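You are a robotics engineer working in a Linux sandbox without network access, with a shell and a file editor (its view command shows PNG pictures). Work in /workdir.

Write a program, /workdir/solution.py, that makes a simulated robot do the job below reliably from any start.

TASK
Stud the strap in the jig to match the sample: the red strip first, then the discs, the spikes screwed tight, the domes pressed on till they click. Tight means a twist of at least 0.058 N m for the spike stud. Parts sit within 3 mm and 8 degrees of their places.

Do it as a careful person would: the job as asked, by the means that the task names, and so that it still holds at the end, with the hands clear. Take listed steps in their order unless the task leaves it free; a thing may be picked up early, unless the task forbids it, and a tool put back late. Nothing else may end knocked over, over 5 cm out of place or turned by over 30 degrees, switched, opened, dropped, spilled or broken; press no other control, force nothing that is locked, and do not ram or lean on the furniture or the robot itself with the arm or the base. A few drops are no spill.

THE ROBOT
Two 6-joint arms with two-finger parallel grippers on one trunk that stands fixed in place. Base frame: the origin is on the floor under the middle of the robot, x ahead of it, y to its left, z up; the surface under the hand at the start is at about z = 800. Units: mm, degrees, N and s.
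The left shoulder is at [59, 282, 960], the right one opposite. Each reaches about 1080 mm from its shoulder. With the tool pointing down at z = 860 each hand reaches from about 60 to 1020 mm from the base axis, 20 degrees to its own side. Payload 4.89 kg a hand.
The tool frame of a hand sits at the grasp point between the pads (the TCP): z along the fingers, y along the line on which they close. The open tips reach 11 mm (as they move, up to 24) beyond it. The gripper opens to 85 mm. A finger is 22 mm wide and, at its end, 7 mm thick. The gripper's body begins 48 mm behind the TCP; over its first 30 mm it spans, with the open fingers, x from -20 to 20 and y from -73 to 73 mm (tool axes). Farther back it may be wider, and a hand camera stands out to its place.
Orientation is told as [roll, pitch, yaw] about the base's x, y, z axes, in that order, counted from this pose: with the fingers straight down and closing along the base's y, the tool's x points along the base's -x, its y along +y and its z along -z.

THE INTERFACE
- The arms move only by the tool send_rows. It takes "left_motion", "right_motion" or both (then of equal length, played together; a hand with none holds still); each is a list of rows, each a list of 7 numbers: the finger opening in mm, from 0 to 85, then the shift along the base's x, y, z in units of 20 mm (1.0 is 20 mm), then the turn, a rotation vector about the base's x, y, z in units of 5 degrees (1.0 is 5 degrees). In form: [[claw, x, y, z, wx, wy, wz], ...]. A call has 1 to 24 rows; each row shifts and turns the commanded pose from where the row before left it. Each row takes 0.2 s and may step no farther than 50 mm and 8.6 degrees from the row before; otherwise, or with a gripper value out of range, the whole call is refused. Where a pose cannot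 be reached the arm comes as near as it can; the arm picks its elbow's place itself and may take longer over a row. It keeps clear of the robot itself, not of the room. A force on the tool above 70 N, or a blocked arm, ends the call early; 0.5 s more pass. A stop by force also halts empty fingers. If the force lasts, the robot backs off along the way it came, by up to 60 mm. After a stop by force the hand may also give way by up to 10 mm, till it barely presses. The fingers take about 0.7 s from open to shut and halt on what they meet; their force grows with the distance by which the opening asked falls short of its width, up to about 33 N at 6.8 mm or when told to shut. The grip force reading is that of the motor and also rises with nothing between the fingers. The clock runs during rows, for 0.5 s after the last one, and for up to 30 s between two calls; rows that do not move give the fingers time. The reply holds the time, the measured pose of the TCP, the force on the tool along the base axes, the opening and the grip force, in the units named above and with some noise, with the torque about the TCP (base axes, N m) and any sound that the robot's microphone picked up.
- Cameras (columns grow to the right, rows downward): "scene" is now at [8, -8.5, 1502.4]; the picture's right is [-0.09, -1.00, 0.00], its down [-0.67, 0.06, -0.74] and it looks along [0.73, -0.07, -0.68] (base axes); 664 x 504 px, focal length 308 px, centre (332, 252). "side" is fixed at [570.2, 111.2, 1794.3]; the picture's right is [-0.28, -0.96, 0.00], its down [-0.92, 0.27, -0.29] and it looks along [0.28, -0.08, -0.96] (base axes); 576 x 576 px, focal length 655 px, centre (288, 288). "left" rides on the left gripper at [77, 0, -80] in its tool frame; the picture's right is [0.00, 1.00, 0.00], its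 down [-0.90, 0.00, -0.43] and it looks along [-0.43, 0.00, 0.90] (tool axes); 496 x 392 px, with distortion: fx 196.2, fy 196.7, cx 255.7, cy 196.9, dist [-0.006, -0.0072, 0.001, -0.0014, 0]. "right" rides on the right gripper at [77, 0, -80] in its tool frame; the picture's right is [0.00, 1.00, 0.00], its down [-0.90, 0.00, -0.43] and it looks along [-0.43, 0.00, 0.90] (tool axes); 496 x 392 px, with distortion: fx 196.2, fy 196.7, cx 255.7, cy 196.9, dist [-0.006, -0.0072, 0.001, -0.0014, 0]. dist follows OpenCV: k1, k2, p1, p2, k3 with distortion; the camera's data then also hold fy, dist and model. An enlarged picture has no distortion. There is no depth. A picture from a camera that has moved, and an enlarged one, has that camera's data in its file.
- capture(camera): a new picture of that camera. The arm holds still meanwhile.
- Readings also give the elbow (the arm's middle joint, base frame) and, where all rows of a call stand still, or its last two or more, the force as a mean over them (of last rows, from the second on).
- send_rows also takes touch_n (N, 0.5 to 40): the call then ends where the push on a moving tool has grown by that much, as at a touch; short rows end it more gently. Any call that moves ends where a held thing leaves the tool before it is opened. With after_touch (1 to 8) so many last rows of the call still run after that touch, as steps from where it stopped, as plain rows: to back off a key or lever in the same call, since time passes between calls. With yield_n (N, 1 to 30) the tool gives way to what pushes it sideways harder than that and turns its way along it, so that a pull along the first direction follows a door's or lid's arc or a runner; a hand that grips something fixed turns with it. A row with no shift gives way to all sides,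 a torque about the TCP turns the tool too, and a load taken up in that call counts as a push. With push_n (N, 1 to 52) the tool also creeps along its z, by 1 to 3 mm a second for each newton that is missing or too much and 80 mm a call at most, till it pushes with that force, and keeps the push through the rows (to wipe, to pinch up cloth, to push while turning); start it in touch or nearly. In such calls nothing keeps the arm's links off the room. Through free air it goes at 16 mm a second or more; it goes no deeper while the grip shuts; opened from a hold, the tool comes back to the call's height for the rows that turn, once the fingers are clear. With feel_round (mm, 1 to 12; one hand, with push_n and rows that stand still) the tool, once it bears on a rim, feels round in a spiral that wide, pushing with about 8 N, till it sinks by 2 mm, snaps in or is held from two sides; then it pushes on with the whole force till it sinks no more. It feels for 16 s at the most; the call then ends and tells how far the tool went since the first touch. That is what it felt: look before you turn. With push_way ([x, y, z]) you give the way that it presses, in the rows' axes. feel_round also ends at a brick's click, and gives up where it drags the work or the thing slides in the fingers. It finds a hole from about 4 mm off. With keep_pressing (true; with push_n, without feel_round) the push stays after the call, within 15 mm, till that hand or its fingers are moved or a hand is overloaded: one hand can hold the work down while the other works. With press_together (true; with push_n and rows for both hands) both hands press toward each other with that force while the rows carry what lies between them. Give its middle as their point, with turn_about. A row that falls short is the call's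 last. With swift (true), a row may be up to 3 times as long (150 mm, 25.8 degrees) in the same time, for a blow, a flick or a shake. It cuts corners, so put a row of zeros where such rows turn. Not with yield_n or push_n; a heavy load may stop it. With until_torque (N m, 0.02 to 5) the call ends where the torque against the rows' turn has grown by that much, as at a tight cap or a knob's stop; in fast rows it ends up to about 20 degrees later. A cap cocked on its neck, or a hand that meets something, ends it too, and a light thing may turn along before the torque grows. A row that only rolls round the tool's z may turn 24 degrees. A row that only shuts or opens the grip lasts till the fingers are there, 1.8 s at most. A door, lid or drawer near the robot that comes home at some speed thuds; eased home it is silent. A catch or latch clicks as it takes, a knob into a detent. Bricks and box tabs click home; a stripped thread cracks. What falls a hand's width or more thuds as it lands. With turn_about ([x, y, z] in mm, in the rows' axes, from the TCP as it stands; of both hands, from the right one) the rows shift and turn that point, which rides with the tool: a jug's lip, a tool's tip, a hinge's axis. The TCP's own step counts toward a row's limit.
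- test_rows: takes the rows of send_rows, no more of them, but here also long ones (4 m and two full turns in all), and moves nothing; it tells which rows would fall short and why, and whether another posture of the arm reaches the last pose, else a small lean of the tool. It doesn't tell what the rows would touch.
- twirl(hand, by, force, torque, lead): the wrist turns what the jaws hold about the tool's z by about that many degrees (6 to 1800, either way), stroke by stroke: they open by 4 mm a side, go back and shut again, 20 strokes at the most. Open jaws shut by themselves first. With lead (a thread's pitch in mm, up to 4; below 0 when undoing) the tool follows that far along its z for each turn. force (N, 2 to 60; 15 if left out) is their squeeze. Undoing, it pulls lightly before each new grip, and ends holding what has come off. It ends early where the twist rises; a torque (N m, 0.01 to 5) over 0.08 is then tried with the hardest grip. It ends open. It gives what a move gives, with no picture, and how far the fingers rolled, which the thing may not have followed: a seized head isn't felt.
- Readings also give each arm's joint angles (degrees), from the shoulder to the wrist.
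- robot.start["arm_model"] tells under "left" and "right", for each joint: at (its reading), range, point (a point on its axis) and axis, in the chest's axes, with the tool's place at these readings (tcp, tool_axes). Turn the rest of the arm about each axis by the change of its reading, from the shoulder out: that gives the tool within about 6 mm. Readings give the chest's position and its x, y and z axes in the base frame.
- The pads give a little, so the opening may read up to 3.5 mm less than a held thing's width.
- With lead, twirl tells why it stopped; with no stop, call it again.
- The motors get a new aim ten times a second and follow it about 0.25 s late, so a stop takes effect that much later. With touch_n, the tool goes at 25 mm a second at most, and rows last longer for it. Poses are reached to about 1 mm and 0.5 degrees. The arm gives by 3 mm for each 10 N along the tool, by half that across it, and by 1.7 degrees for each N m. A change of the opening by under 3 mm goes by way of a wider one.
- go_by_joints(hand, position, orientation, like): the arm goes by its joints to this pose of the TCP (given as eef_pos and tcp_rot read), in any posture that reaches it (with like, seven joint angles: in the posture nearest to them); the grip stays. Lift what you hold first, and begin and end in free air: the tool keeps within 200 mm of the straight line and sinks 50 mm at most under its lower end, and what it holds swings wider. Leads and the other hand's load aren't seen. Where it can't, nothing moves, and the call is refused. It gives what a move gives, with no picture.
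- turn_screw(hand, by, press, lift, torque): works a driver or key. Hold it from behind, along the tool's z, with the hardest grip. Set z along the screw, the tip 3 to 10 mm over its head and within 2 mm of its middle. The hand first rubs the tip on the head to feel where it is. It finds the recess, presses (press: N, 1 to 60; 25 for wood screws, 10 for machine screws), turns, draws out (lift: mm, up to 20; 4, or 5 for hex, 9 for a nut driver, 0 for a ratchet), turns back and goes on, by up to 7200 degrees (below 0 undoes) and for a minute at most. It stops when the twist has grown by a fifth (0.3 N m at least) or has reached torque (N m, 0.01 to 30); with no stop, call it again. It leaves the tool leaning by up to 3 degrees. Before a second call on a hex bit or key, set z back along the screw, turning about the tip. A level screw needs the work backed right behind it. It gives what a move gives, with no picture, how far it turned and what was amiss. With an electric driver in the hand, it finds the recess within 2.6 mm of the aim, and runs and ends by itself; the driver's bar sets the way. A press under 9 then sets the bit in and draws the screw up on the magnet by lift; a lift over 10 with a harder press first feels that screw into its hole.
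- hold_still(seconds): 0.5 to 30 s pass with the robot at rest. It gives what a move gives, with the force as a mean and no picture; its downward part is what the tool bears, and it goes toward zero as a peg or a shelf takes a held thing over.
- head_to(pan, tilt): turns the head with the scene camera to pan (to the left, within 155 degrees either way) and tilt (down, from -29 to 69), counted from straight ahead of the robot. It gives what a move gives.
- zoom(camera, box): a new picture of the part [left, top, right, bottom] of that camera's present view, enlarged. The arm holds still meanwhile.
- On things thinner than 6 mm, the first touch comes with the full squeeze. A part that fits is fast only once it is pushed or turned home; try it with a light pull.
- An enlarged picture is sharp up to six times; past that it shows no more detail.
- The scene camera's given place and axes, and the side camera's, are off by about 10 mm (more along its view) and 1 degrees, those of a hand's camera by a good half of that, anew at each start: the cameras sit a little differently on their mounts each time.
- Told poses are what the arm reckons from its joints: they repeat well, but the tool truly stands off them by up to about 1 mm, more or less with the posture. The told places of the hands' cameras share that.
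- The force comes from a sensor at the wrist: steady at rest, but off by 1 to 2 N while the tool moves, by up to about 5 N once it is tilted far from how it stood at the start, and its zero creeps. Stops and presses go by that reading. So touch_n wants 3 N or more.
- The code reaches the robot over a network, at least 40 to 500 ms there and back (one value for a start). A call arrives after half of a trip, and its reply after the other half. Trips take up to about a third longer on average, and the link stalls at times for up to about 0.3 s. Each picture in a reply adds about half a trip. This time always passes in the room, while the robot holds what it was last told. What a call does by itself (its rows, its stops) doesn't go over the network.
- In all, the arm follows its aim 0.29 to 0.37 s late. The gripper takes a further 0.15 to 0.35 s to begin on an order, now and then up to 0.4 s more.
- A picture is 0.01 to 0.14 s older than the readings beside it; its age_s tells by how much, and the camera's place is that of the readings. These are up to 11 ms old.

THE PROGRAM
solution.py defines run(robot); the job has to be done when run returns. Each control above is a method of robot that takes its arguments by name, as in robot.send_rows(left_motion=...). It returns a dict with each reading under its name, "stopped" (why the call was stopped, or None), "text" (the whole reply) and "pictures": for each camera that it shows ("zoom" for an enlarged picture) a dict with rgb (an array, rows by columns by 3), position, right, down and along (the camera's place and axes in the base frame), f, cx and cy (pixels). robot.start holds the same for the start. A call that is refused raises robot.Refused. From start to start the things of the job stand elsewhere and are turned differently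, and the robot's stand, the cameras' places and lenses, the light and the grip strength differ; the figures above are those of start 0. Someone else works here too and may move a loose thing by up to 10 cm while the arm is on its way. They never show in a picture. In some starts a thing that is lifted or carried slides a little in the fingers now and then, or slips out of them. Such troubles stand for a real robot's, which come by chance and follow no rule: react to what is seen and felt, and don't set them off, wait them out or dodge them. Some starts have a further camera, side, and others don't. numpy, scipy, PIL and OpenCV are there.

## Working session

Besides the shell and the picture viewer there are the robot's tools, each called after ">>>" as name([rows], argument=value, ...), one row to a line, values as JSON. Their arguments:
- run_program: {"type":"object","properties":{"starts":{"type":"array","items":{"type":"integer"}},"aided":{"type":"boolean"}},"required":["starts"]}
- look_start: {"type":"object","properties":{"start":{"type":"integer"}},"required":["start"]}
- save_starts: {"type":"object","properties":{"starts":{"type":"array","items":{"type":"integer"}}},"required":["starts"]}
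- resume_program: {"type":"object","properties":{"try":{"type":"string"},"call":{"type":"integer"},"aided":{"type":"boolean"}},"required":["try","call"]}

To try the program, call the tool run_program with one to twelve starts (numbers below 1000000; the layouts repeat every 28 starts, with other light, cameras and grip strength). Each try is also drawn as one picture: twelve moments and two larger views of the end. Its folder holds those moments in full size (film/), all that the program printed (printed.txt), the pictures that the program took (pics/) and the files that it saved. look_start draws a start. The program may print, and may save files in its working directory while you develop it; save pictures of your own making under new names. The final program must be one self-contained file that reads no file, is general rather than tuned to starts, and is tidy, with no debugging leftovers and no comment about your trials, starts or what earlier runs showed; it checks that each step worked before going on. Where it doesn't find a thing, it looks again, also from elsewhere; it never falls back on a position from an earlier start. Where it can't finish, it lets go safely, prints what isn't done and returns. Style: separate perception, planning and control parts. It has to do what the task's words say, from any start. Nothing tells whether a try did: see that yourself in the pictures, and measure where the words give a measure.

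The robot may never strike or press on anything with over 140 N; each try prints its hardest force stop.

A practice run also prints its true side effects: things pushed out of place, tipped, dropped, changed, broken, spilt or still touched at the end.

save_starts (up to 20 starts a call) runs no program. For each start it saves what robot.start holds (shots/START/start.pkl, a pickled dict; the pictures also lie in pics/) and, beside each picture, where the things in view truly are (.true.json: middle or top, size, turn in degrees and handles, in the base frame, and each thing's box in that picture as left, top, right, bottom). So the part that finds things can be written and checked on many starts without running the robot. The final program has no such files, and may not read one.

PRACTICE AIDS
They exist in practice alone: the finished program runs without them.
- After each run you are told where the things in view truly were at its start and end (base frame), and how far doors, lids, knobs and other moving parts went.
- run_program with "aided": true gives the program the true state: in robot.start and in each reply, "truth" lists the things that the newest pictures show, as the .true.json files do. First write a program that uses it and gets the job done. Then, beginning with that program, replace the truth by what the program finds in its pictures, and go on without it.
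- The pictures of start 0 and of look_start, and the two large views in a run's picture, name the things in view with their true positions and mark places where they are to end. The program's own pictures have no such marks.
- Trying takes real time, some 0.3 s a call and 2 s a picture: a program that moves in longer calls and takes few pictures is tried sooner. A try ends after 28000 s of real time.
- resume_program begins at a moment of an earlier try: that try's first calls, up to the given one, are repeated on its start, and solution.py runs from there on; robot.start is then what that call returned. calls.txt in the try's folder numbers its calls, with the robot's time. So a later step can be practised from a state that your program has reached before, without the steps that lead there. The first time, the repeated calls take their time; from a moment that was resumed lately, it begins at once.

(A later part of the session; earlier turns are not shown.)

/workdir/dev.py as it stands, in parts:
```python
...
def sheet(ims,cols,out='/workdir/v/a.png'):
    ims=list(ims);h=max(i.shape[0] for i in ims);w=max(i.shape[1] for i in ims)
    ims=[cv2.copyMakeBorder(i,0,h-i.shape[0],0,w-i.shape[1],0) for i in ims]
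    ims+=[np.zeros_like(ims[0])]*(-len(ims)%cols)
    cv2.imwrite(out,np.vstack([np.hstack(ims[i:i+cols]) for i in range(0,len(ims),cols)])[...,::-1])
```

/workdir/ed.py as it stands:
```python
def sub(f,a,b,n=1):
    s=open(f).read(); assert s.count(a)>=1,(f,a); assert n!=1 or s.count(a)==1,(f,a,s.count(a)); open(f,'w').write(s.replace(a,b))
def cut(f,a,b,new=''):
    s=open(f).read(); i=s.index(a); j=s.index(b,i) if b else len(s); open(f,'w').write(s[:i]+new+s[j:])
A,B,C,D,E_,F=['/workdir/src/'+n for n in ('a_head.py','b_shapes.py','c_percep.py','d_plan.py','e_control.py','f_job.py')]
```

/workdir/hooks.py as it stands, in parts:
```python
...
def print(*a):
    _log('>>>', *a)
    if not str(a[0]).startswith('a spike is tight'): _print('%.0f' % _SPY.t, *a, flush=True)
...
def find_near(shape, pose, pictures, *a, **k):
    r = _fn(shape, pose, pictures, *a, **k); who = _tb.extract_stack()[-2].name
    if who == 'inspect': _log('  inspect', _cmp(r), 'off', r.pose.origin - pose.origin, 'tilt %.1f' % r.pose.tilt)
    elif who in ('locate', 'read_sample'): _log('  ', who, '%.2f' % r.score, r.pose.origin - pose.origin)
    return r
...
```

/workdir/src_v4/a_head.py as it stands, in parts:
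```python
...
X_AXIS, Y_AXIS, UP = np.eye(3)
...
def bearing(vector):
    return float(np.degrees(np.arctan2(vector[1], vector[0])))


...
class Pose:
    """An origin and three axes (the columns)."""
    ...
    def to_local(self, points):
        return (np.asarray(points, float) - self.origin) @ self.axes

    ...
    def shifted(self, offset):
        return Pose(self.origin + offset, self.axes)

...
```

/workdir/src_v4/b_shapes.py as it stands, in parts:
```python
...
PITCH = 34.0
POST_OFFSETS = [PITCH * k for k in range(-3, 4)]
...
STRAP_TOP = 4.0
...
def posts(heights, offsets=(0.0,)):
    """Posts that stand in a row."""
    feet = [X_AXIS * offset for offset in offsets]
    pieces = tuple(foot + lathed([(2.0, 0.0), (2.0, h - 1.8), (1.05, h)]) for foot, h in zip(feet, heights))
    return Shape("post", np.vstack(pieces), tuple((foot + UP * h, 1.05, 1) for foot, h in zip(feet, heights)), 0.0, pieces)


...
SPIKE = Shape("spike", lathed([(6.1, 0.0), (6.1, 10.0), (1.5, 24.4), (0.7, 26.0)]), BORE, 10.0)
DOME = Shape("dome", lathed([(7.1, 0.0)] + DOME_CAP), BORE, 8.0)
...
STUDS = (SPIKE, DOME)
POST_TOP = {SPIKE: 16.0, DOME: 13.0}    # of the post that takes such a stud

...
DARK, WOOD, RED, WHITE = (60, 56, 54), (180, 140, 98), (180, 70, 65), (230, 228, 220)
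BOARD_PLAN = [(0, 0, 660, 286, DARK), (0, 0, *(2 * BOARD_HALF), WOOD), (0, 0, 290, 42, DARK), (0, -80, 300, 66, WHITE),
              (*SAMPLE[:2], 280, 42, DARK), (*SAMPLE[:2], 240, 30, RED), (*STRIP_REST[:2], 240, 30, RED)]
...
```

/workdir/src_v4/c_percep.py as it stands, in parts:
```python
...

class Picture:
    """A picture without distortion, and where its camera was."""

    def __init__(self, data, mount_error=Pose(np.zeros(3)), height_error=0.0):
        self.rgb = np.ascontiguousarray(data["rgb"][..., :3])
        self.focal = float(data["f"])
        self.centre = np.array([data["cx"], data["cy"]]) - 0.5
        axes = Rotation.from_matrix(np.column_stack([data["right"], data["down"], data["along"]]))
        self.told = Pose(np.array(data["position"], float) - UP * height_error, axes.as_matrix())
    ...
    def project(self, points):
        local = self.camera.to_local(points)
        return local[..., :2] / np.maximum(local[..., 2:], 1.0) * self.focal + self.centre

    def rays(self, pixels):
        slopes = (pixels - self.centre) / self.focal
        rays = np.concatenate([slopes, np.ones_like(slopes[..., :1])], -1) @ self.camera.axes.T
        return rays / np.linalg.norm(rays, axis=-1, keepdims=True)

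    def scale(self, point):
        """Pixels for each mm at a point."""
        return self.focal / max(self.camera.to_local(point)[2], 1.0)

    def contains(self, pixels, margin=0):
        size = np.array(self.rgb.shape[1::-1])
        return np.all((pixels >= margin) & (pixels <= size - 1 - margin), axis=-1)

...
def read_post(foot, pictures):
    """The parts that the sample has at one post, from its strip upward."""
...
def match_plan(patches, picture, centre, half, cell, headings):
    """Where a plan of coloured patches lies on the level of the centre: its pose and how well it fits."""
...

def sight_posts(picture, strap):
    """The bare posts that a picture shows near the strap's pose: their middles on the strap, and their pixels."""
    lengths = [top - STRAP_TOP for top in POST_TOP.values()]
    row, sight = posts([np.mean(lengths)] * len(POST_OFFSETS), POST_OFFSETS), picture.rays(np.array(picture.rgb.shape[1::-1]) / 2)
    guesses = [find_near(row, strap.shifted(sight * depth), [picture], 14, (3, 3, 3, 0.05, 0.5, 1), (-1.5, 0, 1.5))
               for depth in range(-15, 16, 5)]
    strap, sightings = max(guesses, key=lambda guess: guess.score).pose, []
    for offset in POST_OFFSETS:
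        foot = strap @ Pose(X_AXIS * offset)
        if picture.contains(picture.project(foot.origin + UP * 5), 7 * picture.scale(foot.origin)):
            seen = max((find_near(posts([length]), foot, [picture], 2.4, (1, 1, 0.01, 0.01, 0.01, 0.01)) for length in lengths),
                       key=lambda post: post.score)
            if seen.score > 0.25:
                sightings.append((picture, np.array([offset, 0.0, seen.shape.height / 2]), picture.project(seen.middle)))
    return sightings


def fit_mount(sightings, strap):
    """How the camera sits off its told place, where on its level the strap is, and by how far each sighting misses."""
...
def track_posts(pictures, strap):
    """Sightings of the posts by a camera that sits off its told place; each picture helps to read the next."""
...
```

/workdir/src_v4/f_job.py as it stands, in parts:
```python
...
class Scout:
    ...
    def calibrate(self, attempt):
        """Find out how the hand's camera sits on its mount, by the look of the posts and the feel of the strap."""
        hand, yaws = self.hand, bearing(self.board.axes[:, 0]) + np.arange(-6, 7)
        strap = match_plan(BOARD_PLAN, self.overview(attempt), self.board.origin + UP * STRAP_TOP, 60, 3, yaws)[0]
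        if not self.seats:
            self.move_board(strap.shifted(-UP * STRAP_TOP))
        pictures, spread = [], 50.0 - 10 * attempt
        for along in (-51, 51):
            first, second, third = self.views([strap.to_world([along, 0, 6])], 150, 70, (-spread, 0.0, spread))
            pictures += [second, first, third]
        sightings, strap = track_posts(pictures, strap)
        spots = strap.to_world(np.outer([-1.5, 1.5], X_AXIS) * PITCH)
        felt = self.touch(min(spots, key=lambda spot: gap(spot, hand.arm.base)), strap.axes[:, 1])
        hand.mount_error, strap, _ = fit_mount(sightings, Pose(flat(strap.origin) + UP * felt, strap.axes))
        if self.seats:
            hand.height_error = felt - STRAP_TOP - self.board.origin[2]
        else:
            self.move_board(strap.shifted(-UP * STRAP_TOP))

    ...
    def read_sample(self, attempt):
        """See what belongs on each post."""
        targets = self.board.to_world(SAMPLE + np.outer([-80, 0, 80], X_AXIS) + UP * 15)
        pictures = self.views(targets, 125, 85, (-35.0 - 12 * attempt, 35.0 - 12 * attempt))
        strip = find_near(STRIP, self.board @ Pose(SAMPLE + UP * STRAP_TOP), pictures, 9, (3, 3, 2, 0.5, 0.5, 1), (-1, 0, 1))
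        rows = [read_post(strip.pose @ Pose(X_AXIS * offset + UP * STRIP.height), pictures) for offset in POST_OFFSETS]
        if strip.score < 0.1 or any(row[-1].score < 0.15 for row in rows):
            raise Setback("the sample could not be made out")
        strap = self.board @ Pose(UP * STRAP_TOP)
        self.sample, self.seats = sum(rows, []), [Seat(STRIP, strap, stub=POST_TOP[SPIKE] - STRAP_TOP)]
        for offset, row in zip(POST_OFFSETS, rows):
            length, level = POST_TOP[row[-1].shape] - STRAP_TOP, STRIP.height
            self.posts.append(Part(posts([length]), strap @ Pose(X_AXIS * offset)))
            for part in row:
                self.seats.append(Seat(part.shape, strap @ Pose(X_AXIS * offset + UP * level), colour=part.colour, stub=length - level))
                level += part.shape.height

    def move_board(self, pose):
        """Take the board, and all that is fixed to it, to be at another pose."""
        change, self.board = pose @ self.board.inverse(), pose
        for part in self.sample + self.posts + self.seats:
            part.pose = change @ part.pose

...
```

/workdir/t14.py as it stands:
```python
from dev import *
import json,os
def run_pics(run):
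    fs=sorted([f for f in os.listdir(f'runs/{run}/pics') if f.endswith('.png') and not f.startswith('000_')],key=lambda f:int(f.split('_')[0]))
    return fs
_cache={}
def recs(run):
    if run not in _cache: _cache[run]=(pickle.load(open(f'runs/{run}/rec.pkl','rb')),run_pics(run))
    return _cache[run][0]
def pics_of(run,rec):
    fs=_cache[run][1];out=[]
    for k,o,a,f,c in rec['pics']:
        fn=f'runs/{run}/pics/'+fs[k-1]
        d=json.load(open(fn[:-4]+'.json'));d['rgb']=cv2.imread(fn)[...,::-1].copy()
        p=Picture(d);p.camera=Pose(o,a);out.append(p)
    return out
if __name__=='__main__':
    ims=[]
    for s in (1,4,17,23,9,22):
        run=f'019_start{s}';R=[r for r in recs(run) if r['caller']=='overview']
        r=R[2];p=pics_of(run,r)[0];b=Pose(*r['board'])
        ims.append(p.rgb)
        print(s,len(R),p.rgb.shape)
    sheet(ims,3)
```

>>> resume_program(try="020_start30", call=376, aided=true)

```text
start 30: the program ran to its end; ended at 659 s after 127 calls; force stops 0; side effects: spike0 is still touched; picture: runs/021_start30/film.png
truly, at the start (base frame, mm): red leather strip middle [485.0, 40.0, 818.0], turned -90.0 degrees; brass concho disc middle [525.0, 240.0, 819.0], turned 90.0 degrees; teal concho disc middle [525.0, 300.0, 819.0], turned 90.0 degrees; teal concho disc middle [600.0, 240.0, 819.0], turned 90.0 degrees; brass concho disc middle [600.0, 300.0, 819.0], turned 90.0 degrees; spike stud middle [610.0, -189.0, 822.0], turned -53.0 degrees; spike stud middle [713.0, -243.0, 805.0], turned -102.0 degrees; spike stud middle [562.0, -197.0, 822.0], turned 78.0 degrees; spike stud middle [471.0, -276.0, 813.0], turned 66.0 degrees; dome stud middle [493.0, -240.0, 816.0], turned 180.0 degrees; dome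 stud middle [673.0, -185.0, 816.0], turned -120.0 degrees; dome stud middle [492.0, -152.0, 816.0], turned -28.0 degrees; iron pattern weight middle [490.0, 400.0, 824.0], turned 90.0 degrees; waist strap middle [565.0, 40.0, 817.0], turned -90.0 degrees; studding board middle [565.0, 40.0, 810.0], turned -90.0 degrees; iron pattern weight middle [565.0, 445.0, 824.0], turned 90.0 degrees
truly, at the end (base frame, mm): red leather strip middle [565.0, 41.0, 814.0], turned -90.0 degrees; brass concho disc middle [565.0, -61.0, 818.0], turned 44.0 degrees; teal concho disc middle [565.0, 75.0, 818.0], turned 76.0 degrees; teal concho disc middle [565.0, 7.0, 818.0], turned 88.0 degrees; brass concho disc middle [564.0, 143.0, 818.0], turned 76.0 degrees; spike stud middle [564.0, -61.0, 833.0], turned 107.0 degrees; spike stud middle [713.0, -243.0, 805.0], turned -102.0 degrees; spike stud middle [562.0, -197.0, 822.0], turned 78.0 degrees; spike stud middle [471.0, -276.0, 813.0], turned 66.0 degrees; dome stud middle [493.0, -240.0, 816.0], turned 180.0 degrees; dome stud middle [673.0, -185.0, 816.0], turned -120.0 degrees; dome stud middle [492.0, -152.0, 816.0], turned -28.0 degrees; waist strap middle [564.0, 41.0, 817.0], turned -90.0 degrees; studding board middle [565.0, 40.0, 810.0], turned -90.0 degrees; sample card middle [645.0, 40.0, 828.0], turned -90.0 degrees; pen pot middle [500.0, 540.0, 849.0], turned 90.0 degrees
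begin t 499.5 [565.2, -62.2, 848.4] [0.3, 0.3, -142.1] F [-0.4, 0.3, -0.5] T [-0.05, -0.08, -0.01] g 12.4 11.9 |  | 
(-120.0, [565.0, -62.0, 835.0], [822.0, 848.0]) 165.0
stroke (-90.0, [565.0, -62.0, 834.0], [821.0, 847.0]) 165.0 -0.01 7.5
stroke (-60.0, [565.0, -62.0, 833.0], [821.0, 846.0]) 165.1 0.03 7.0
stroke (129.0, [565.0, -61.0, 833.0], [820.0, 846.0]) 165.2 0.0 7.8
claw 9.5 7.6 idle [0.02, 0.01, 0.01]
  step -160.1 0.03 129.0
  step -155.1 0.02 129.0
  step -150.1 0.01 129.0
claw 7.7 12.8 idle [0.01, 0.01, 0.01]
  step -145.2 0.04 127.0
  step -140.0 0.04 126.0
  step -135.1 0.06 126.0
  step -129.9 0.07 126.0
  step -124.9 0.02 126.0
claw 0 12.2 idle [0.02, 0.01, 0.02]
  step -120.0 0.01 126.0
  step -115.0 0.05 124.0
  step -110.0 0.07 121.0
  step -105.2 0.07 117.0
  step -100.2 0.05 114.0
  step -95.1 0.06 114.0
  step -90.0 0.07 114.0
  step -84.9 0.04 114.0
  step -80.0 0.04 114.0
  step -75.2 0.08 114.0
  step -70.3 0.1 113.0
  step -65.0 0.05 113.0
until 0.05 turned 0.3 0.01 -0.01 stopped in row 2 (right hand): the torque grew by the amount asked; the commanded pose is now the measured one 113.0
until 0.06 turned 0.6 0.03 -0.03 stopped in row 2 (right hand): the torque grew by the amount asked; the commanded pose is now the measured one 113.0
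until 0.07 turned 20.7 0.02 -0.03 stopped in row 12 (right hand): the torque grew by the amount asked; the commanded pose is now the measured one 112.0
until 0.08 turned 1.6 0.01 -0.01 stopped in row 3 (right hand): the torque grew by the amount asked; the commanded pose is now the measured one 112.0
until 0.1 turned 23.6 0.03 0.04 None 111.0
fast 0.04 (106.0, [565.0, -61.0, 833.0], [820.0, 846.0])
twirl 0.06 t 627.0 [564.9, -61.6, 847.2] [0.7, 0.5, -178.8] F [-0.5, 1.0, -0.2] T [-0.12, -0.08, 0.03] g 19.6 0.1 | the twist at the wrist rose to the torque asked for | fingers rolled: 17.0 / strokes: 2
(106.0, [565.0, -61.0, 833.0], [820.0, 846.0])
twirl 0.09 t 645.6 [565.0, -61.6, 847.1] [-1.0, 0.4, 58.7] F [-0.5, 0.4, -0.3] T [-0.08, -0.1, 0.01] g 19.6 0.1 |  | fingers rolled: 120.0 / strokes: 3
(105.0, [565.0, -61.0, 833.0], [820.0, 846.0])
undo idle 0.02 -35.4
  undo -39.3 -0.04 105.0
  undo -43.1 -0.01 106.0
  undo -47.5 -0.04 106.0
  undo -51.3 -0.05 106.0
  undo -55.6 -0.03 107.0
  undo -59.3 -0.04 107.0
  undo -63.6 0.0 107.0
  undo -67.4 -0.02 107.0
  undo -71.2 -0.05 107.0
  undo -75.1 -0.05 107.0
```

```bash
cd /workdir; grep -c "torque grew" runs/020_start*/log.txt; grep -n "until_torque" runs/015_start3/solution.py; cat dev.py; cat > t27.py <<'E'
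from t14 import *
run='020_start45';R=[r for r in recs(run) if r['caller']=='read_sample']
ims=[]
for r in R[:1]:
    P=pics_of(run,r);board=Pose(*r['board'])
    strip=find_near(STRIP, board @ Pose(SAMPLE + UP * STRAP_TOP), P, 9, (3, 3, 2, 0.5, 0.5, 1), (-1, 0, 1))
    rows=[read_post(strip.pose @ Pose(X_AXIS * offset + UP * STRIP.height), P) for offset in POST_OFFSETS]
    print(strip.score,[[(p.shape.name,p.colour,round(p.score,2)) for p in row] for row in rows])
    ims+=[p.rgb for p in P]
for r in R[1:]:
    P=pics_of(run,r);board=Pose(*r['board'])
    strip=find_near(STRIP, board @ Pose(SAMPLE + UP * STRAP_TOP), P, 9, (3, 3, 2, 0.5, 0.5, 1), (-1, 0, 1))
    rows=[read_post(strip.pose @ Pose(X_AXIS * offset + UP * STRIP.height), P) for offset in POST_OFFSETS]
    print(strip.score,[[(p.shape.name,p.colour,round(p.score,2)) for p in row] for row in rows])
sheet(ims,3)
print([t for t in R[0]['truth'] if 'sample' in t['name'] or 'board' in t['name']])
E
python3 t27.py
```

```text
runs/020_start29/log.txt:11
runs/020_start30/log.txt:0
runs/020_start32/log.txt:3
runs/020_start34/log.txt:28
runs/020_start35/log.txt:0
runs/020_start36/log.txt:13
runs/020_start37/log.txt:8
runs/020_start39/log.txt:11
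runs/020_start45/log.txt:0
runs/020_start50/log.txt:2
runs/020_start51/log.txt:0
runs/020_start53/log.txt:4
11:        h.rows(roll_rows(165-j6(),9.5),until_torque=0.035);h.show('turn');print(j6(),time.time()-T0)
import glob,pickle,time,sys
def source(): return ''.join(open(f).read() for f in sorted(glob.glob('/workdir/src/*.py')))
exec(compile(source(),'src','exec'))
np.set_printoptions(precision=2,suppress=True,linewidth=220)
def tthings(r,name):
    T=r['truth'];T=T if isinstance(T,list) else T['things']
    return [t for t in T if name in t['name']]
def load(s):
    D=pickle.load(open(f'/workdir/data/{s}.pkl','rb'))
    def pic(p):
        x=D['fix'][p['side']];p=dict(p);p['cx']+=.5;p['cy']+=.5
        q=Picture(p,Pose(x[:3],turn_by(x[3:])));q.d=p;return q
    D['pics']=lambda t:[pic(p) for p in D['shots'] if t in p['tag']]
    c=np.array(tthings(D['start'],'red leather')[0]['centre']);d=np.mean([x['centre'] for x in tthings(D['start'],'concho')],0)
    e=np.array([0,np.sign(d[1]-c[1]),0.]);n=np.cross(UP,e);o=c-80*n;o[2]=809
    D['board']=Pose(o,np.column_stack([e,n,UP]))
    return D
def draw(pic,items,crop=None,size=240,gamma=.7):
    im=(255*(pic.rgb/255.)**gamma).astype(np.uint8)
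    if crop is not None:
        c=pic.project(crop[0]);h=crop[1]*pic.scale(crop[0]);k=size/(2*h);M=np.array([[k,0,size/2-k*c[0]],[0,k,size/2-k*c[1]]])
        im=cv2.warpAffine(im,M,(size,size),flags=cv2.INTER_CUBIC)
    else: M=np.eye(3)[:2]
    for sh,po in items:
        for u in pic.project(outline(sh,po,pic,1.5)[0]):
            u=M@[*u,1];cv2.circle(im,(int(u[0]*16),int(u[1]*16)),10,(0,255,0),-1,cv2.LINE_AA,4)
    return im
def sheet(ims,cols,out='/workdir/v/a.png'):
    ims=list(ims);h=max(i.shape[0] for i in ims);w=max(i.shape[1] for i in ims)
    ims=[cv2.copyMakeBorder(i,0,h-i.shape[0],0,w-i.shape[1],0) for i in ims]
    ims+=[np.zeros_like(ims[0])]*(-len(ims)%cols)
    cv2.imwrite(out,np.vstack([np.hstack(ims[i:i+cols]) for i in range(0,len(ims),cols)])[...,::-1])
0.3197689453760783 [[('dome', '', 0.46)], [('spike', '', 0.26)], [('dome', '', 0.42)], [('spike', '', 0.29)], [('dome', '', 0.35)], [('disc', 'brass', 1.0), ('spike', '', 0.45)], [('disc', 'brass', 1.0), ('spike', '', 0.04)]]
0.31723131736119586 [[('dome', '', 0.27)], [('disc', 'teal', 1.0), ('spike', '', 0.4)], [('dome', '', 0.43)], [('disc', 'teal', 1.0), ('spike', '', 0.39)], [('dome', '', 0.4)], [('disc', 'brass', 1.0), ('spike', '', 0.42)], [('disc', 'brass', 1.0), ('spike', '', 0.08)]]
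0.29622259984413785 [[('dome', '', 0.32)], [('disc', 'teal', 1.0), ('spike', '', 0.37)], [('dome', '', 0.43)], [('disc', 'teal', 1.0), ('spike', '', 0.37)], [('dome', '', 0.41)], [('disc', 'brass', 1.0), ('spike', '', 0.43)], [('disc', 'brass', 1.0), ('spike', '', 0.05)]]
[{'name': 'sample card', 'centre': [645.0, 40.0, 828.0], 'size': [300.0, 66.0, 38.0], 'yaw': -90.0, 'tilt': 0, 'foot_top_z': [809.0, 847.0]}, {'name': 'studding board', 'centre': [565.0, 40.0, 810.0], 'size': [610.0, 236.0, 20.0], 'yaw': -90.0, 'tilt': 0, 'foot_top_z': [800.0, 820.0]}]
```

View /workdir/v/a.png

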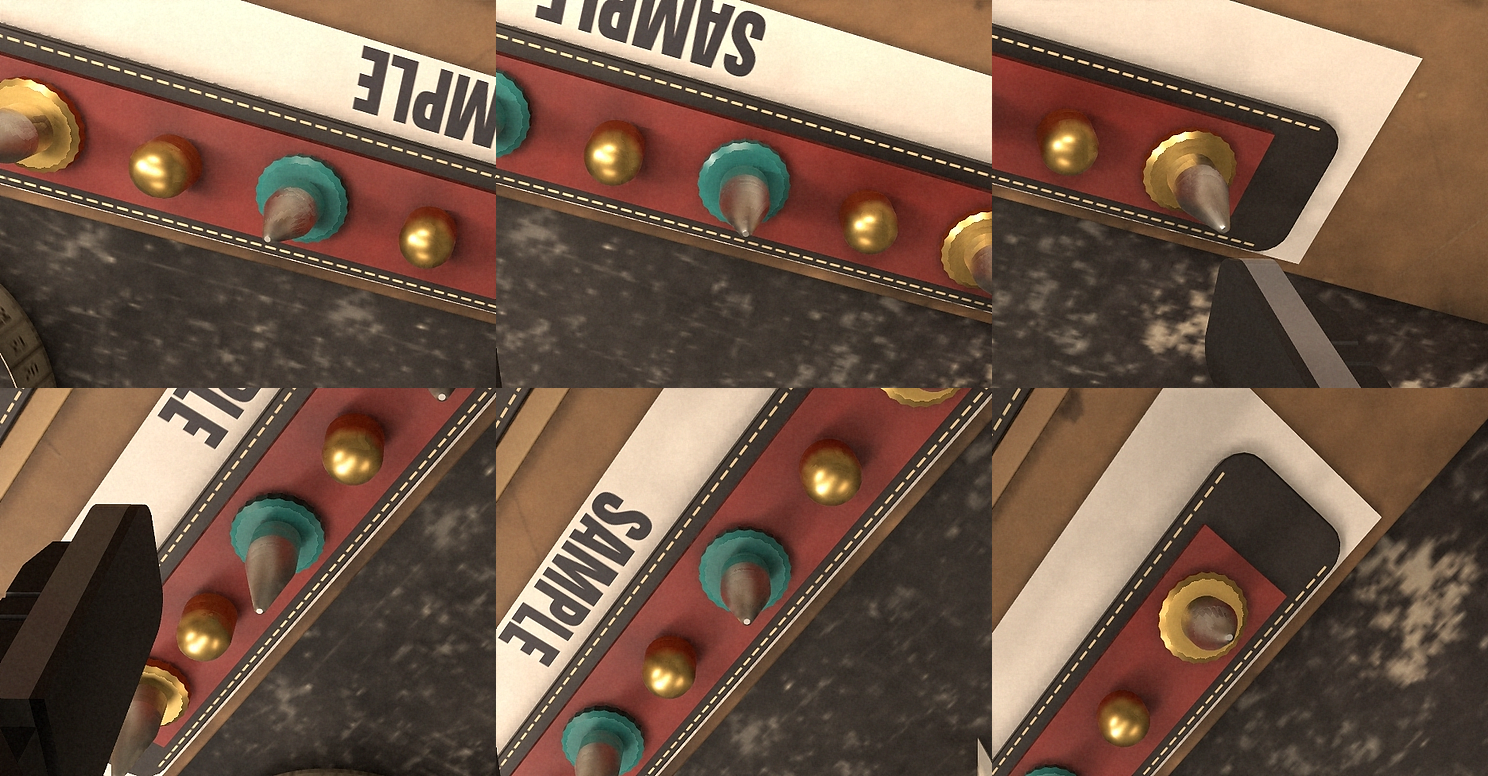

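```bash
cd /workdir; cat > t28.py <<'E'
from t14 import *
run='020_start45';R=recs(run)
print([r['caller'] for r in R])
r=R[0];p=pics_of(run,r)[0];board=Pose(*r['board']);print('scene board',board.origin,bearing(board.axes[:,0]))
yaws=bearing(board.axes[:,0])+np.arange(-6,7)
strap,sc=match_plan(BOARD_PLAN,p,board.origin+UP*STRAP_TOP,60,3,yaws);print('overview',strap.origin,bearing(strap.axes[:,0]),sc)
pictures=[]
for r in R[1:3]:
    a,b,c=pics_of(run,r);pictures+=[b,a,c]
error, sightings = Pose(np.zeros(3)), []
ims=[p.rgb]
for picture in pictures:
    picture.camera = picture.told @ error
    new=sight_posts(picture, strap);sightings+=new
    error, strap, misses = fit_mount(sightings, strap)
    print([s[1][[0,2]].tolist() for s in new],strap.origin,error.origin,misses.max().round(2))
    im=picture.rgb.copy()
    for s in new: cv2.circle(im,tuple(int(x) for x in s[2]),5,(0,255,0),1);cv2.putText(im,str(int(s[1][0])),tuple(int(x) for x in s[2]),0,.5,(255,255,0))
    ims.append(im)
sheet(ims,4)
E
python3 t28.py; grep -h " cal " runs/0{18,19,20}*/log.txt | cut -c15-150 | awk '{print}' | head -80
```

```text
['overview', 'calibrate', 'calibrate', 'read_sample', 'read_sample', 'read_sample']
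scene board [580.35  48.35 808.7 ] 89.99999999999999
overview [565.7  63.7 812.7] 88.99999999999999 0.5523148775100708
[[-102.0, 4.5], [-68.0, 6.0], [-34.0, 4.5], [0.0, 6.0]] [568.32  76.13 812.7 ] [ -0.67   1.44 -11.51] 0.05
[[-102.0, 4.5], [-68.0, 6.0], [-34.0, 4.5]] [565.13  74.11 812.7 ] [ -3.56   0.15 -12.31] 0.07
[[-102.0, 4.5], [-68.0, 6.0], [-34.0, 4.5], [0.0, 6.0]] [565.19  74.21 812.7 ] [ -3.47   0.4  -12.44] 0.11
[[-34.0, 4.5], [0.0, 6.0], [34.0, 4.5], [68.0, 6.0]] [564.59  74.23 812.7 ] [ -4.18   0.38 -12.43] 0.14
[[-34.0, 4.5], [0.0, 6.0], [34.0, 4.5], [68.0, 6.0]] [564.59  74.2  812.7 ] [ -4.15   0.44 -12.36] 0.15
[[-34.0, 4.5], [0.0, 6.0], [34.0, 4.5], [68.0, 6.0]] [564.58  74.14 812.7 ] [ -4.12   0.9  -12.36] 0.2
] cal right [-2.91  5.2   0.93] [ 0.8  -0.45 -0.53] board [884.84 -90.17 808.45] herr 0.00
] cal left [-5.58  0.76 -2.16] [ 0.08 -0.38 -0.5 ] board [884.58 -90.09 808.45] herr 0.15
] cal right [-0.41  3.27 -3.83] [-0.35 -0.06  0.17] board [885.16  60.21 808.49] herr 0.00
] cal left [5.72 0.26 7.39] [ 0.2   0.05 -0.43] board [885.18  60.2  808.49] herr 0.18
] cal left [-0.9   1.71 -1.55] [ 0.32 -0.45 -0.72] board [614.61  90.88 808.47] herr 0.00
] cal right [-0.71  2.14 12.24] [0.31 0.54 0.58] board [614.26  90.96 808.47] herr -0.02
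] cal right [-1.13  4.86 -6.  ] [ 0.55 -0.12  0.1 ] board [835.03 -39.44 808.75] herr 0.00
] cal left [-0.33  1.2   3.  ] [-0.15  0.01  0.22] board [834.99 -39.65 808.75] herr -1.00
] cal left [-0.03  4.33  0.02] [ 0.47  0.73 -0.06] board [564.49  39.38 808.95] herr 0.00
] cal right [-0.1   2.58  7.68] [ 0.43 -0.4  -0.13] board [564.32  39.43 808.95] herr -0.48
] cal right [  0.3   -4.87 -10.07] [ 0.34 -0.12 -0.02] board [835.04  59.48 809.25] herr 0.00
] cal left [-0.27  2.2  -4.07] [-0.09 -0.01 -0.48] board [835.14  59.43 809.25] herr -1.32
] cal right [ 0.04 -2.86 -2.2 ] [0.04 0.29 0.34] board [835.58   9.63 809.63] herr 0.00
] cal left [-0.01  0.87 -0.83] [-0.3  -0.56 -0.63] board [835.73   9.59 809.63] herr -0.78
] cal right [-0.02 -2.41 -0.84] [-0.62 -0.35 -0.13] board [835.15 -88.47 808.97] herr 0.00
] cal left [ 4.36 -1.48  2.72] [0.08 0.31 0.32] board [834.83 -88.67 808.97] herr -0.14
] cal left [4.11 3.34 3.67] [-0.28  0.09  0.08] board [613.84  89.19 808.57] herr 0.00
] cal right [3.36 9.77 6.39] [-0.07  0.38 -0.09] board [614.22  89.16 808.57] herr 0.28
] cal left [ 1.87 -4.32  9.31] [-0.31  0.05  0.16] board [615.66  90.2  808.45] herr 0.00
8] cal right [-0.35 -2.25 -3.09] [ 0.01 -0.28 -0.09] board [615.61  90.28 808.45] herr 0.50
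] cal right [-0.02  3.91 11.48] [ 0.07 -0.27  0.55] board [835.13 -41.   809.03] herr 0.00
] cal left [ 3.19 -1.36 -8.94] [ 0.49  0.71 -0.36] board [835.02 -41.07 809.03] herr -0.36
] cal right [0.75 1.47 8.83] [ 1.16 -0.24 -0.25] board [834.78 -39.88 809.25] herr 0.00
] cal left [2.   2.67 8.94] [-0.31 -0.41  0.09] board [834.83 -39.89 809.25] herr -1.42
] cal right [-2.81  4.71  1.23] [ 0.65 -0.46 -0.62] board [884.9  -90.1  808.17] herr 0.00
] cal left [-5.46  0.96 -2.34] [ 0.06 -0.4  -0.56] board [884.9  -90.1  808.17] herr 0.70
] cal right [-0.6   3.55 -3.98] [-0.23  0.07  0.18] board [885.01  60.37 808.5 ] herr 0.00
] cal left [ 6.59 -0.18  7.58] [ 0.02 -0.15 -0.42] board [885.01  60.37 808.5 ] herr 0.25
] cal left [-0.14  3.8   0.11] [ 0.35  0.74 -0.  ] board [564.34  39.34 808.75] herr 0.00
] cal right [-0.37  2.84  7.73] [ 0.44 -0.28 -0.13] board [564.34  39.34 808.75] herr -0.12
] cal left [ 1.38 -2.86 10.46] [-0.14 -0.11 -0.62] board [564.41  39.26 808.57] herr 0.00
] cal right [ 1.11 -5.75 -4.59] [ 0.82  0.42 -0.26] board [564.41  39.26 808.57] herr 0.28
] cal right [-0.21 -3.24 -2.22] [-0.12  0.35  0.48] board [835.75   9.66 809.51] herr 0.00
] cal left [-0.53  1.14 -0.99] [-0.26 -0.35 -0.65] board [835.75   9.66 809.51] herr -0.66
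] cal left [-1.08  4.07 -9.68] [-0.17  0.26  0.57] board [614.54  89.13 808.55] herr 0.00
] cal right [-4.49  1.01  8.14] [-0.01  0.06 -0.28] board [614.54  89.13 808.55] herr 0.32
] cal right [ 6.1  -1.24  4.61] [-0.25  0.66 -0.58] board [835.05   9.06 808.25] herr 0.00
] cal left [-5.37  0.97  4.4 ] [ 0.14 -0.11 -0.38] board [835.05   9.06 808.25] herr 1.60
] cal left [4.18 3.07 3.99] [-0.4   0.08  0.02] board [613.94  89.29 808.57] herr 0.00
] cal right [3.32 9.73 6.59] [-0.07  0.44 -0.01] board [613.94  89.29 808.57] herr 0.26
] cal right [ 0.9  -3.34  8.56] [0.65 0.01 0.55] board [ 835.27 -140.9   808.43] herr 0.00
] cal left [ 1.98 -4.69 -0.97] [-0.66 -0.36 -0.07] board [ 835.27 -140.9   808.43] herr 0.31
] cal left [ 1.75 -4.32  9.3 ] [-0.24  0.1   0.13] board [615.54  90.38 808.35] herr 0.00
] cal right [-0.92 -2.34 -2.7 ] [ 0.05 -0.08 -0.19] board [615.54  90.38 808.35] herr 0.26
] cal right [ 0.65 -0.82  1.44] [-0.31 -0.15  0.11] board [834.87  60.   807.75] herr 0.00
] cal left [ 6.92 -6.43  8.68] [ 0.14 -0.34 -0.02] board [834.87  60.   807.75] herr 1.98
] cal right [0.49 1.61 8.98] [ 1.22 -0.16 -0.37] board [834.81 -39.88 809.15] herr 0.00
] cal left [1.43 2.79 8.58] [-0.3  -0.25  0.08] board [834.81 -39.88 809.15] herr -0.98
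] cal right [1.34 0.07 7.24] [-0.21  0.23  0.12] board [885.62 -90.03 808.75] herr 0.00
] cal left [3.81 4.07 7.47] [ 0.2  -0.07  0.76] board [885.62 -90.03 808.75] herr 1.08
] cal left [-1.25 -5.35 -1.77] [0.1  0.6  0.33] board [564.45  40.71 808.75] herr 0.00
] cal right [-1.9  -6.47 -7.13] [-0.36  0.47 -0.28] board [564.45  40.71 808.75] herr 0.16
] cal right [-3.2   2.47  1.79] [ 0.33 -0.32  0.19] board [ 835.18 -139.11  808.65] herr 0.00
] cal left [ 1.62 -0.11  0.38] [0.21 0.31 0.3 ] board [ 835.18 -139.11  808.65] herr 0.08
] cal right [-8.97 -4.51  0.29] [-0.    0.65  0.2 ] board [835.21  58.53 808.75] herr 0.00
] cal left [-2.92 -1.67  7.2 ] [ 0.33 -0.16  0.01] board [835.21  58.53 808.75] herr -0.02
] cal right [-0.9  -6.89 -8.2 ] [-0.57  0.45 -0.48] board [835.16 -39.27 809.01] herr 0.00
] cal left [-6.03 -1.05 -9.97] [-0.24 -0.24 -0.5 ] board [835.16 -39.27 809.01] herr -0.38
] cal right [-2.35 -0.53 12.57] [-0.2   0.58 -0.45] board [834.63  60.57 808.85] herr 0.00
] cal left [ 3.36 -0.56  7.9 ] [ 0.36 -0.07 -0.11] board [834.63  60.57 808.85] herr 0.00
] cal right [ 4.78  7.5  -8.45] [-0.28  0.01 -0.06] board [834.48 -39.56 808.77] herr 0.00
] cal left [-4.65 -2.03 -0.1 ] [ 0.29  0.19 -0.38] board [834.48 -39.56 808.77] herr -0.02
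] cal right [ 1.84  1.25 -5.41] [-0.62 -0.71  0.26] board [884.72  59.81 808.55] herr 0.00
] cal left [ 4.81  2.04 -4.36] [-0.41 -0.28  0.14] board [884.72  59.81 808.55] herr 0.32
] cal left [ -4.12   0.93 -12.42] [ 0.26 -0.05 -0.54] board [564.58  74.14 808.77] herr 0.00
] cal right [-1.46  4.43 -3.74] [-0.21  0.33  0.24] board [835.58  10.25 809.05] herr 0.00
] cal left [7.46 0.01 9.22] [ 0.14 -0.33 -0.21] board [835.58  10.25 809.05] herr -0.28
] cal left [-3.22  0.71  1.95] [ 0.33 -0.01 -0.55] board [615.33  89.42 808.85] herr 0.00
] cal right [ 4.05 -3.69  7.46] [0.18 0.36 0.08] board [615.33  89.42 808.85] herr -0.18
] cal right [-1.   -2.84 -4.54] [0.11 0.33 0.19] board [835.11   9.18 808.73] herr 0.00
] cal left [-0.83 10.03 14.51] [ 0.46  0.07 -0.33] board [835.11   9.18 808.73] herr 0.52
```

View /workdir/v/a.png

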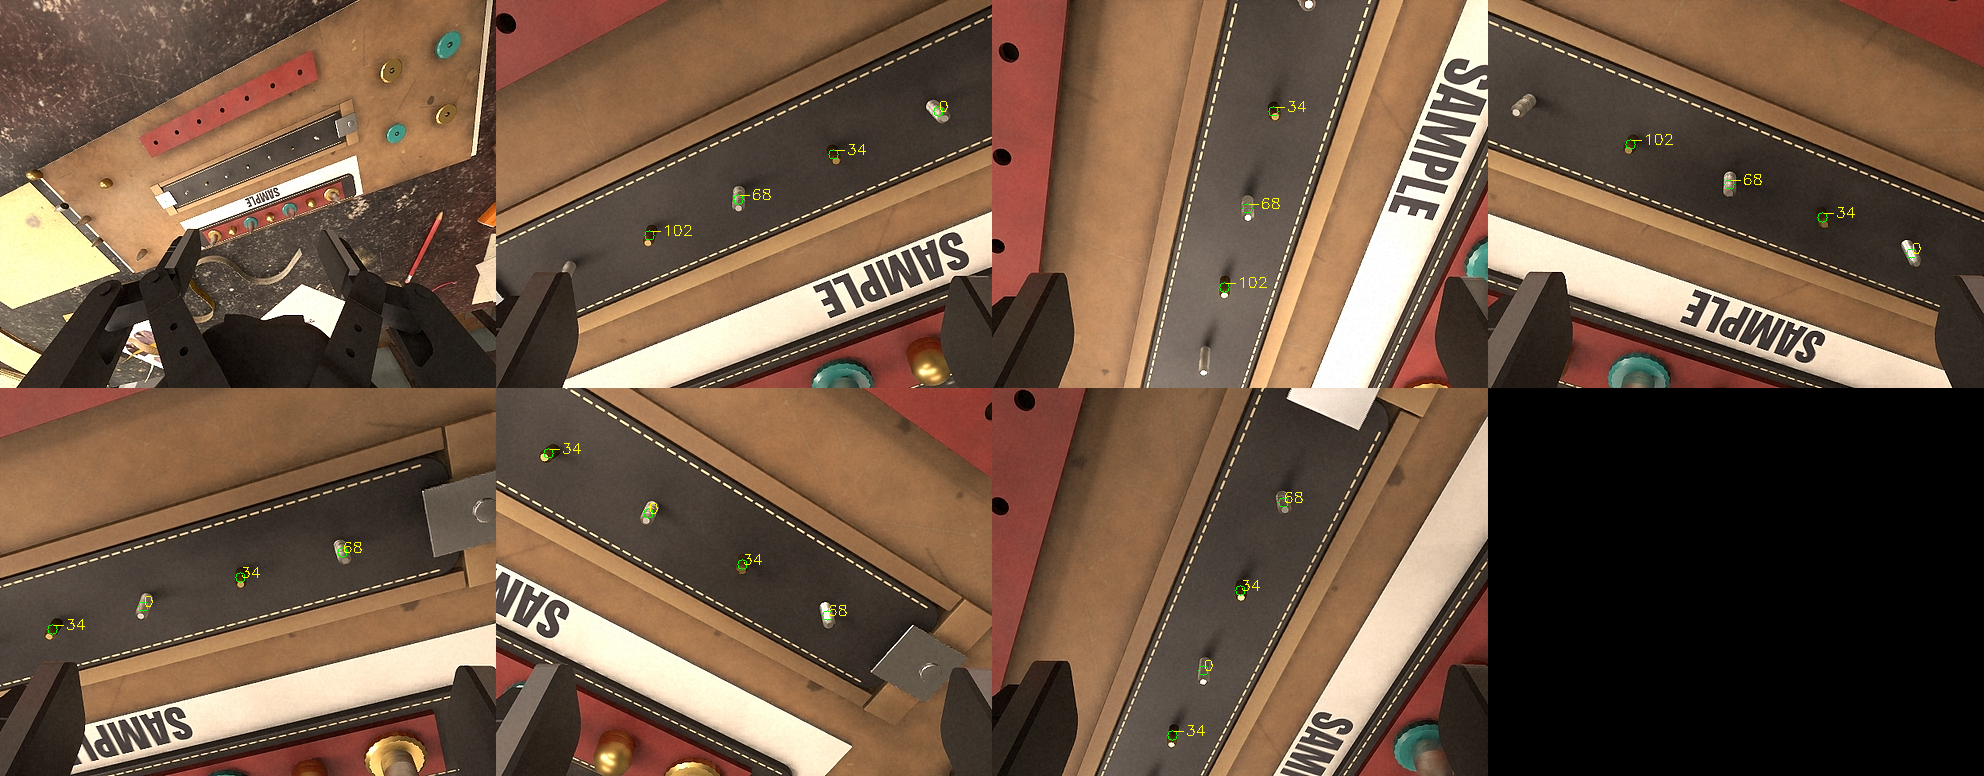

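```bash
cd /workdir; python3 - <<'E'
from ed import *
sub(C,'''def sight_posts(picture, strap):
    """The bare posts that a picture shows near the strap's pose: their middles on the strap, and their pixels."""
    lengths = [top - STRAP_TOP for top in POST_TOP.values()]
    row, sight = posts([np.mean(lengths)] * len(POST_OFFSETS), POST_OFFSETS), picture.rays(np.array(picture.rgb.shape[1::-1]) / 2)
''','''def see_post(picture, foot):
    """The bare post, long or short, that fits best near a foot, or None if that is not in the picture."""
    if not picture.contains(picture.project(foot.origin + UP * 5), 7 * picture.scale(foot.origin)):
        return None
    return max((find_near(posts([length]), foot, [picture], 2.4, (1, 1, 0.01, 0.01, 0.01, 0.01)) for length in POST_LENGTH.values()),
               key=lambda post: post.score)


def sight_posts(picture, strap):
    """The bare posts that a picture shows near the strap's pose: their middles on the strap, and their pixels."""
    row = posts([np.mean(list(POST_LENGTH.values()))] * len(POST_OFFSETS), POST_OFFSETS)
    sight = picture.rays(np.array(picture.rgb.shape[1::-1]) / 2)
''')
sub(C,'''        foot = strap @ Pose(X_AXIS * offset)
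        if picture.contains(picture.project(foot.origin + UP * 5), 7 * picture.scale(foot.origin)):
            seen = max((find_near(posts([length]), foot, [picture], 2.4, (1, 1, 0.01, 0.01, 0.01, 0.01)) for length in lengths),
                       key=lambda post: post.score)
            if seen.score > 0.25:
                sightings.append((picture, np.array([offset, 0.0, seen.shape.height / 2]), picture.project(seen.middle)))
    return sightings
''','''        seen = see_post(picture, strap @ Pose(X_AXIS * offset))
        if seen and seen.score > CLEAR_POST:
            sightings.append((picture, np.array([offset, 0.0, seen.shape.height / 2]), picture.project(seen.middle)))
    return sightings


def centre_on_posts(pictures, strap):
    """The strap's pose, moved by whole pitches so that the row ends where the posts do."""
    def evidence(offset):
        sightings = filter(None, (see_post(picture, strap @ Pose(X_AXIS * offset)) for picture in pictures))
        scores = [seen.score - CLEAR_POST for seen in sightings]
        return np.mean(scores) if scores else 0.0

    fits = np.convolve([evidence(PITCH * k) for k in range(-4, 5)], np.ones(len(POST_OFFSETS)), "valid")
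    return strap @ Pose(X_AXIS * PITCH * (fits.argmax() - 1))
''')
sub(C,'''class Picture:''','''CLEAR_POST = 0.25       # the least agreement of a bare post


class Picture:''')
sub(B,'''POST_TOP = {SPIKE: 16.0, DOME: 13.0}    # of the post that takes such a stud''','''POST_LENGTH = {SPIKE: 12.0, DOME: 9.0}    # above the strap, of the post that takes such a stud''')
sub(F,'stub=POST_TOP[SPIKE] - STRAP_TOP','stub=POST_LENGTH[SPIKE]')
sub(F,'POST_TOP[row[-1].shape] - STRAP_TOP','POST_LENGTH[row[-1].shape]')
sub(F,'''        else:
            self.move_board(strap.shifted(-UP * STRAP_TOP))

    def touch''','''        else:
            self.move_board(centre_on_posts(pictures, strap).shifted(-UP * STRAP_TOP))

    def touch''')
E
grep -n POST_TOP src/* hooks.py; nproc
cat > t29.py <<'E'
from t14 import *
import multiprocessing as mp
def one(run):
    try: R=recs(run)
    except Exception as e: return run,'norec'
    if R[0]['caller']!='overview': return run,'x'
    r=R[0];p=pics_of(run,r)[0];board=Pose(*r['board'])
    T=[t for t in r['truth'] if 'studding' in t['name']]
    yaws=bearing(board.axes[:,0])+np.arange(-6,7)
    strap,sc=match_plan(BOARD_PLAN,p,board.origin+UP*STRAP_TOP,60,3,yaws)
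    small=[(0,0,350,226,WOOD)]+BOARD_PLAN[2:]
    s2,sc2=match_plan(small,p,board.origin+UP*STRAP_TOP,60,3,yaws)
    pictures=[]
    for r in R[1:3]:
        a,b,c=pics_of(run,r);pictures+=[b,a,c]
    s0=strap
    try: sightings,strap=track_posts(pictures,strap)
    except Setback: return run,'fail'
    ev=[]
    for k in range(-4,5):
        s=[x.score-CLEAR_POST for x in (see_post(q,strap@Pose(X_AXIS*PITCH*k)) for q in pictures) if x];ev.append(np.mean(s) if s else 0)
    c=centre_on_posts(pictures,strap)
    return run,'scene',c.to_local(board.origin)[:2].round(),'big',c.to_local(s0.origin)[:2].round(),round(sc,2),'small',c.to_local(s2.origin)[:2].round(),round(sc2,2),np.array(ev),c.to_local(T[0]['centre'])[:2].round() if T else None
if __name__=='__main__':
    runs=sorted(r for r in os.listdir('runs') if r[:3] in('019','020','018'))
    with mp.Pool(4) as P:
        for o in P.imap(one,runs): print(*o,flush=True)
E
OMP_NUM_THREADS=1 timeout 560 python3 t29.py
```

```text
2
018_start1 scene [ -2. -16.] big [-9. -4.] 0.62 small [-4. -3.] 0.66 [-0.2   0.13  0.2   0.16  0.18  0.08  0.16  0.14 -0.16] [-0.  0.]
018_start11 scene [-36.  23.] big [ 9. -3.] 0.56 small [ 4. -2.] 0.64 [-0.17  0.11  0.2   0.18  0.19  0.1   0.17  0.2  -0.17] [ 0. -0.]
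018_start13 scene [ 37. -22.] big [ 8. -1.] 0.68 small [3. 1.] 0.71 [ 0.    0.22  0.19  0.2   0.18  0.16  0.17  0.16 -0.18] [-1. -0.]
018_start15 scene [16.  1.] big [ 7. -1.] 0.55 small [3. 0.] 0.57 [ 0.    0.12  0.21  0.14  0.18  0.08  0.16  0.12 -0.17] [ 1. -0.]
018_start17 scene [-7. -8.] big [-1.  4.] 0.6 small [-2.  2.] 0.7 [-0.18  0.21  0.18  0.2   0.18  0.1   0.17  0.11 -0.14] [ 1. -1.]
018_start19 scene [-13. -15.] big [2. 7.] 0.51 small [-3.  8.] 0.66 [-0.16  0.14  0.22  0.17  0.2   0.2   0.17  0.2  -0.15] [-0. -0.]
018_start22 scene [-7.  1.] big [2. 4.] 0.6 small [1. 2.] 0.69 [ 0.    0.13  0.22  0.2   0.18  0.2   0.19  0.17 -0.08] [-0. -1.]
018_start26 scene [ 23. -15.] big [-1. -2.] 0.65 small [-2. -1.] 0.66 [ 0.    0.16  0.21  0.22  0.18  0.11  0.17  0.18 -0.16] [ 2. -0.]
018_start3 scene [7. 1.] big [-1.  7.] 0.59 small [-0.  6.] 0.64 [ 0.    0.08  0.17  0.14  0.17  0.05  0.14  0.1  -0.16] [ 1. -1.]
018_start5 scene [-2.  3.] big [-5. -3.] 0.59 small [ 3. -1.] 0.68 [ 0.    0.16  0.2   0.19  0.2   0.14  0.18  0.15 -0.12] [-0.  1.]
018_start7 scene [-1.  1.] big [-8. -7.] 0.61 small [ 3. -9.] 0.67 [-0.13  0.18  0.24  0.2   0.21  0.2   0.17  0.17 -0.17] [-1. -0.]
018_start9 scene [-8. -6.] big [-6. -0.] 0.57 small [2. 1.] 0.7 [ 0.    0.19  0.2   0.2   0.18  0.19  0.18  0.16 -0.17] [0. 0.]
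019_start1 scene [ -2. -17.] big [-9. -4.] 0.62 small [-4. -3.] 0.67 [-0.18  0.14  0.21  0.16  0.19  0.07  0.16  0.12 -0.15] [-0.  0.]
019_start11 scene [-36.  23.] big [ 9. -3.] 0.56 small [ 4. -2.] 0.64 [-0.17  0.11  0.21  0.18  0.19  0.11  0.16  0.2  -0.16] [0. 0.]
019_start17 scene [-7. -8.] big [-1.  4.] 0.6 small [-2.  2.] 0.7 [-0.16  0.21  0.18  0.19  0.18  0.1   0.17  0.14 -0.16] [ 1. -1.]
019_start2 scene [1. 8.] big [-2. -1.] 0.6 small [ 6. -3.] 0.69 [0.   0.23 0.22 0.23 0.22 0.19 0.2  0.17 0.  ] [ 1. -1.]
019_start22 scene [-7.  1.] big [2. 4.] 0.61 small [4. 2.] 0.69 [ 0.    0.16  0.24  0.2   0.2   0.2   0.17  0.18 -0.14] [-0. -1.]
019_start23 scene [-17.  -6.] big [11.  6.] 0.55 small [9. 5.] 0.63 [ 0.    0.21  0.22  0.22  0.21  0.16  0.16  0.17 -0.17] [ 1. -0.]
019_start25 scene [ 1. 25.] big [6. 2.] 0.6 small [ 8. -0.] 0.67 [0.   0.15 0.15 0.12 0.11 0.15 0.05 0.08 0.  ] [-1. -0.]
019_start3 scene [39. -6.] big [0. 8.] 0.63 small [-1.  7.] 0.62 [ 0.    0.09  0.17  0.15  0.17  0.05  0.15  0.12 -0.16] [ 1. -1.]
019_start4 scene [11.  1.] big [-2.  1.] 0.64 small [3. 3.] 0.69 [ 0.    0.14  0.19  0.2   0.17  0.15  0.16  0.18 -0.17] [-1. -0.]
019_start5 scene [-2.  3.] big [-5. -3.] 0.59 small [ 3. -2.] 0.68 [ 0.    0.17  0.2   0.2   0.2   0.14  0.17  0.15 -0.13] [-0.  1.]
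019_start6 scene [-4. 10.] big [ 1. -2.] 0.61 small [ 3. -1.] 0.71 [-0.15  0.13  0.22  0.19  0.19  0.19  0.17  0.18 -0.18] [-0.  0.]
019_start9 scene [-8. -6.] big [-6. -0.] 0.58 small [2. 1.] 0.7 [ 0.    0.18  0.2   0.19  0.17  0.19  0.17  0.17 -0.15] [0. 0.]
020_start29 scene [ 14. -25.] big [ 1. -4.] 0.61 small [ 6. -3.] 0.66 [ 0.    0.11  0.22  0.17  0.21  0.15  0.19  0.18 -0.18] [-0. -1.]
020_start30 scene [ -0. -24.] big [-6. -6.] 0.64 small [-5. -8.] 0.68 [-0.14  0.18  0.1   0.17  0.19  0.12  0.14  0.12  0.  ] [-1. -1.]
020_start32 scene [13. -7.] big [-3. -3.] 0.65 small [-4. -2.] 0.68 [ 0.    0.16  0.21  0.2   0.18  0.11  0.18  0.19 -0.16] [ 1. -0.]
020_start34 scene [ 2. 17.] big [-4. -1.] 0.63 small [-6.  1.] 0.74 [ 0.    0.13  0.22  0.19  0.19  0.19  0.19  0.18 -0.1 ] [-1. -0.]
020_start35 scene [-16.   1.] big [-4.  8.] 0.57 small [-2.  6.] 0.64 [ 0.    0.18  0.18  0.19  0.11  0.19  0.13  0.14 -0.07] [ 1. -0.]
020_start36 scene [ 4. 34.] big [-8. -8.] 0.61 small [-3. -7.] 0.66 [-0.16  0.13  0.23  0.16  0.2   0.15  0.18  0.14  0.  ] [1. 0.]
020_start37 scene [-16.  -6.] big [20. -3.] 0.47 small [12. -4.] 0.56 [ 0.    0.07  0.21  0.21  0.19  0.18  0.2   0.2  -0.19] [0. 1.]
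020_start39 scene [-5. -8.] big [ 7. -2.] 0.53 small [ 3. -4.] 0.63 [-0.18  0.1   0.18  0.15  0.17  0.09  0.16  0.17 -0.16] [-0.  0.]
020_start45 scene [  8. -16.] big [24. -1.] 0.55 small [-2. -2.] 0.62 [ 0.11  0.23  0.22  0.21  0.2   0.18  0.19 -0.14  0.  ] [-0. -0.]
020_start50 scene [2. 9.] big [ 2. -3.] 0.59 small [ 6. -5.] 0.64 [ 0.    0.16  0.2   0.2   0.18  0.11  0.18  0.18 -0.17] [ 0. -1.]
020_start51 scene [  7. -13.] big [ 7. -1.] 0.62 small [ 6. -3.] 0.65 [ 0.    0.1   0.18  0.17  0.17  0.07  0.14  0.14 -0.2 ] [1. 0.]
020_start53 scene [ 9. -7.] big [-1.  3.] 0.62 small [1. 4.] 0.66 [ 0.    0.16  0.21  0.2   0.18  0.18  0.17  0.18 -0.09] [-1. -0.]
```

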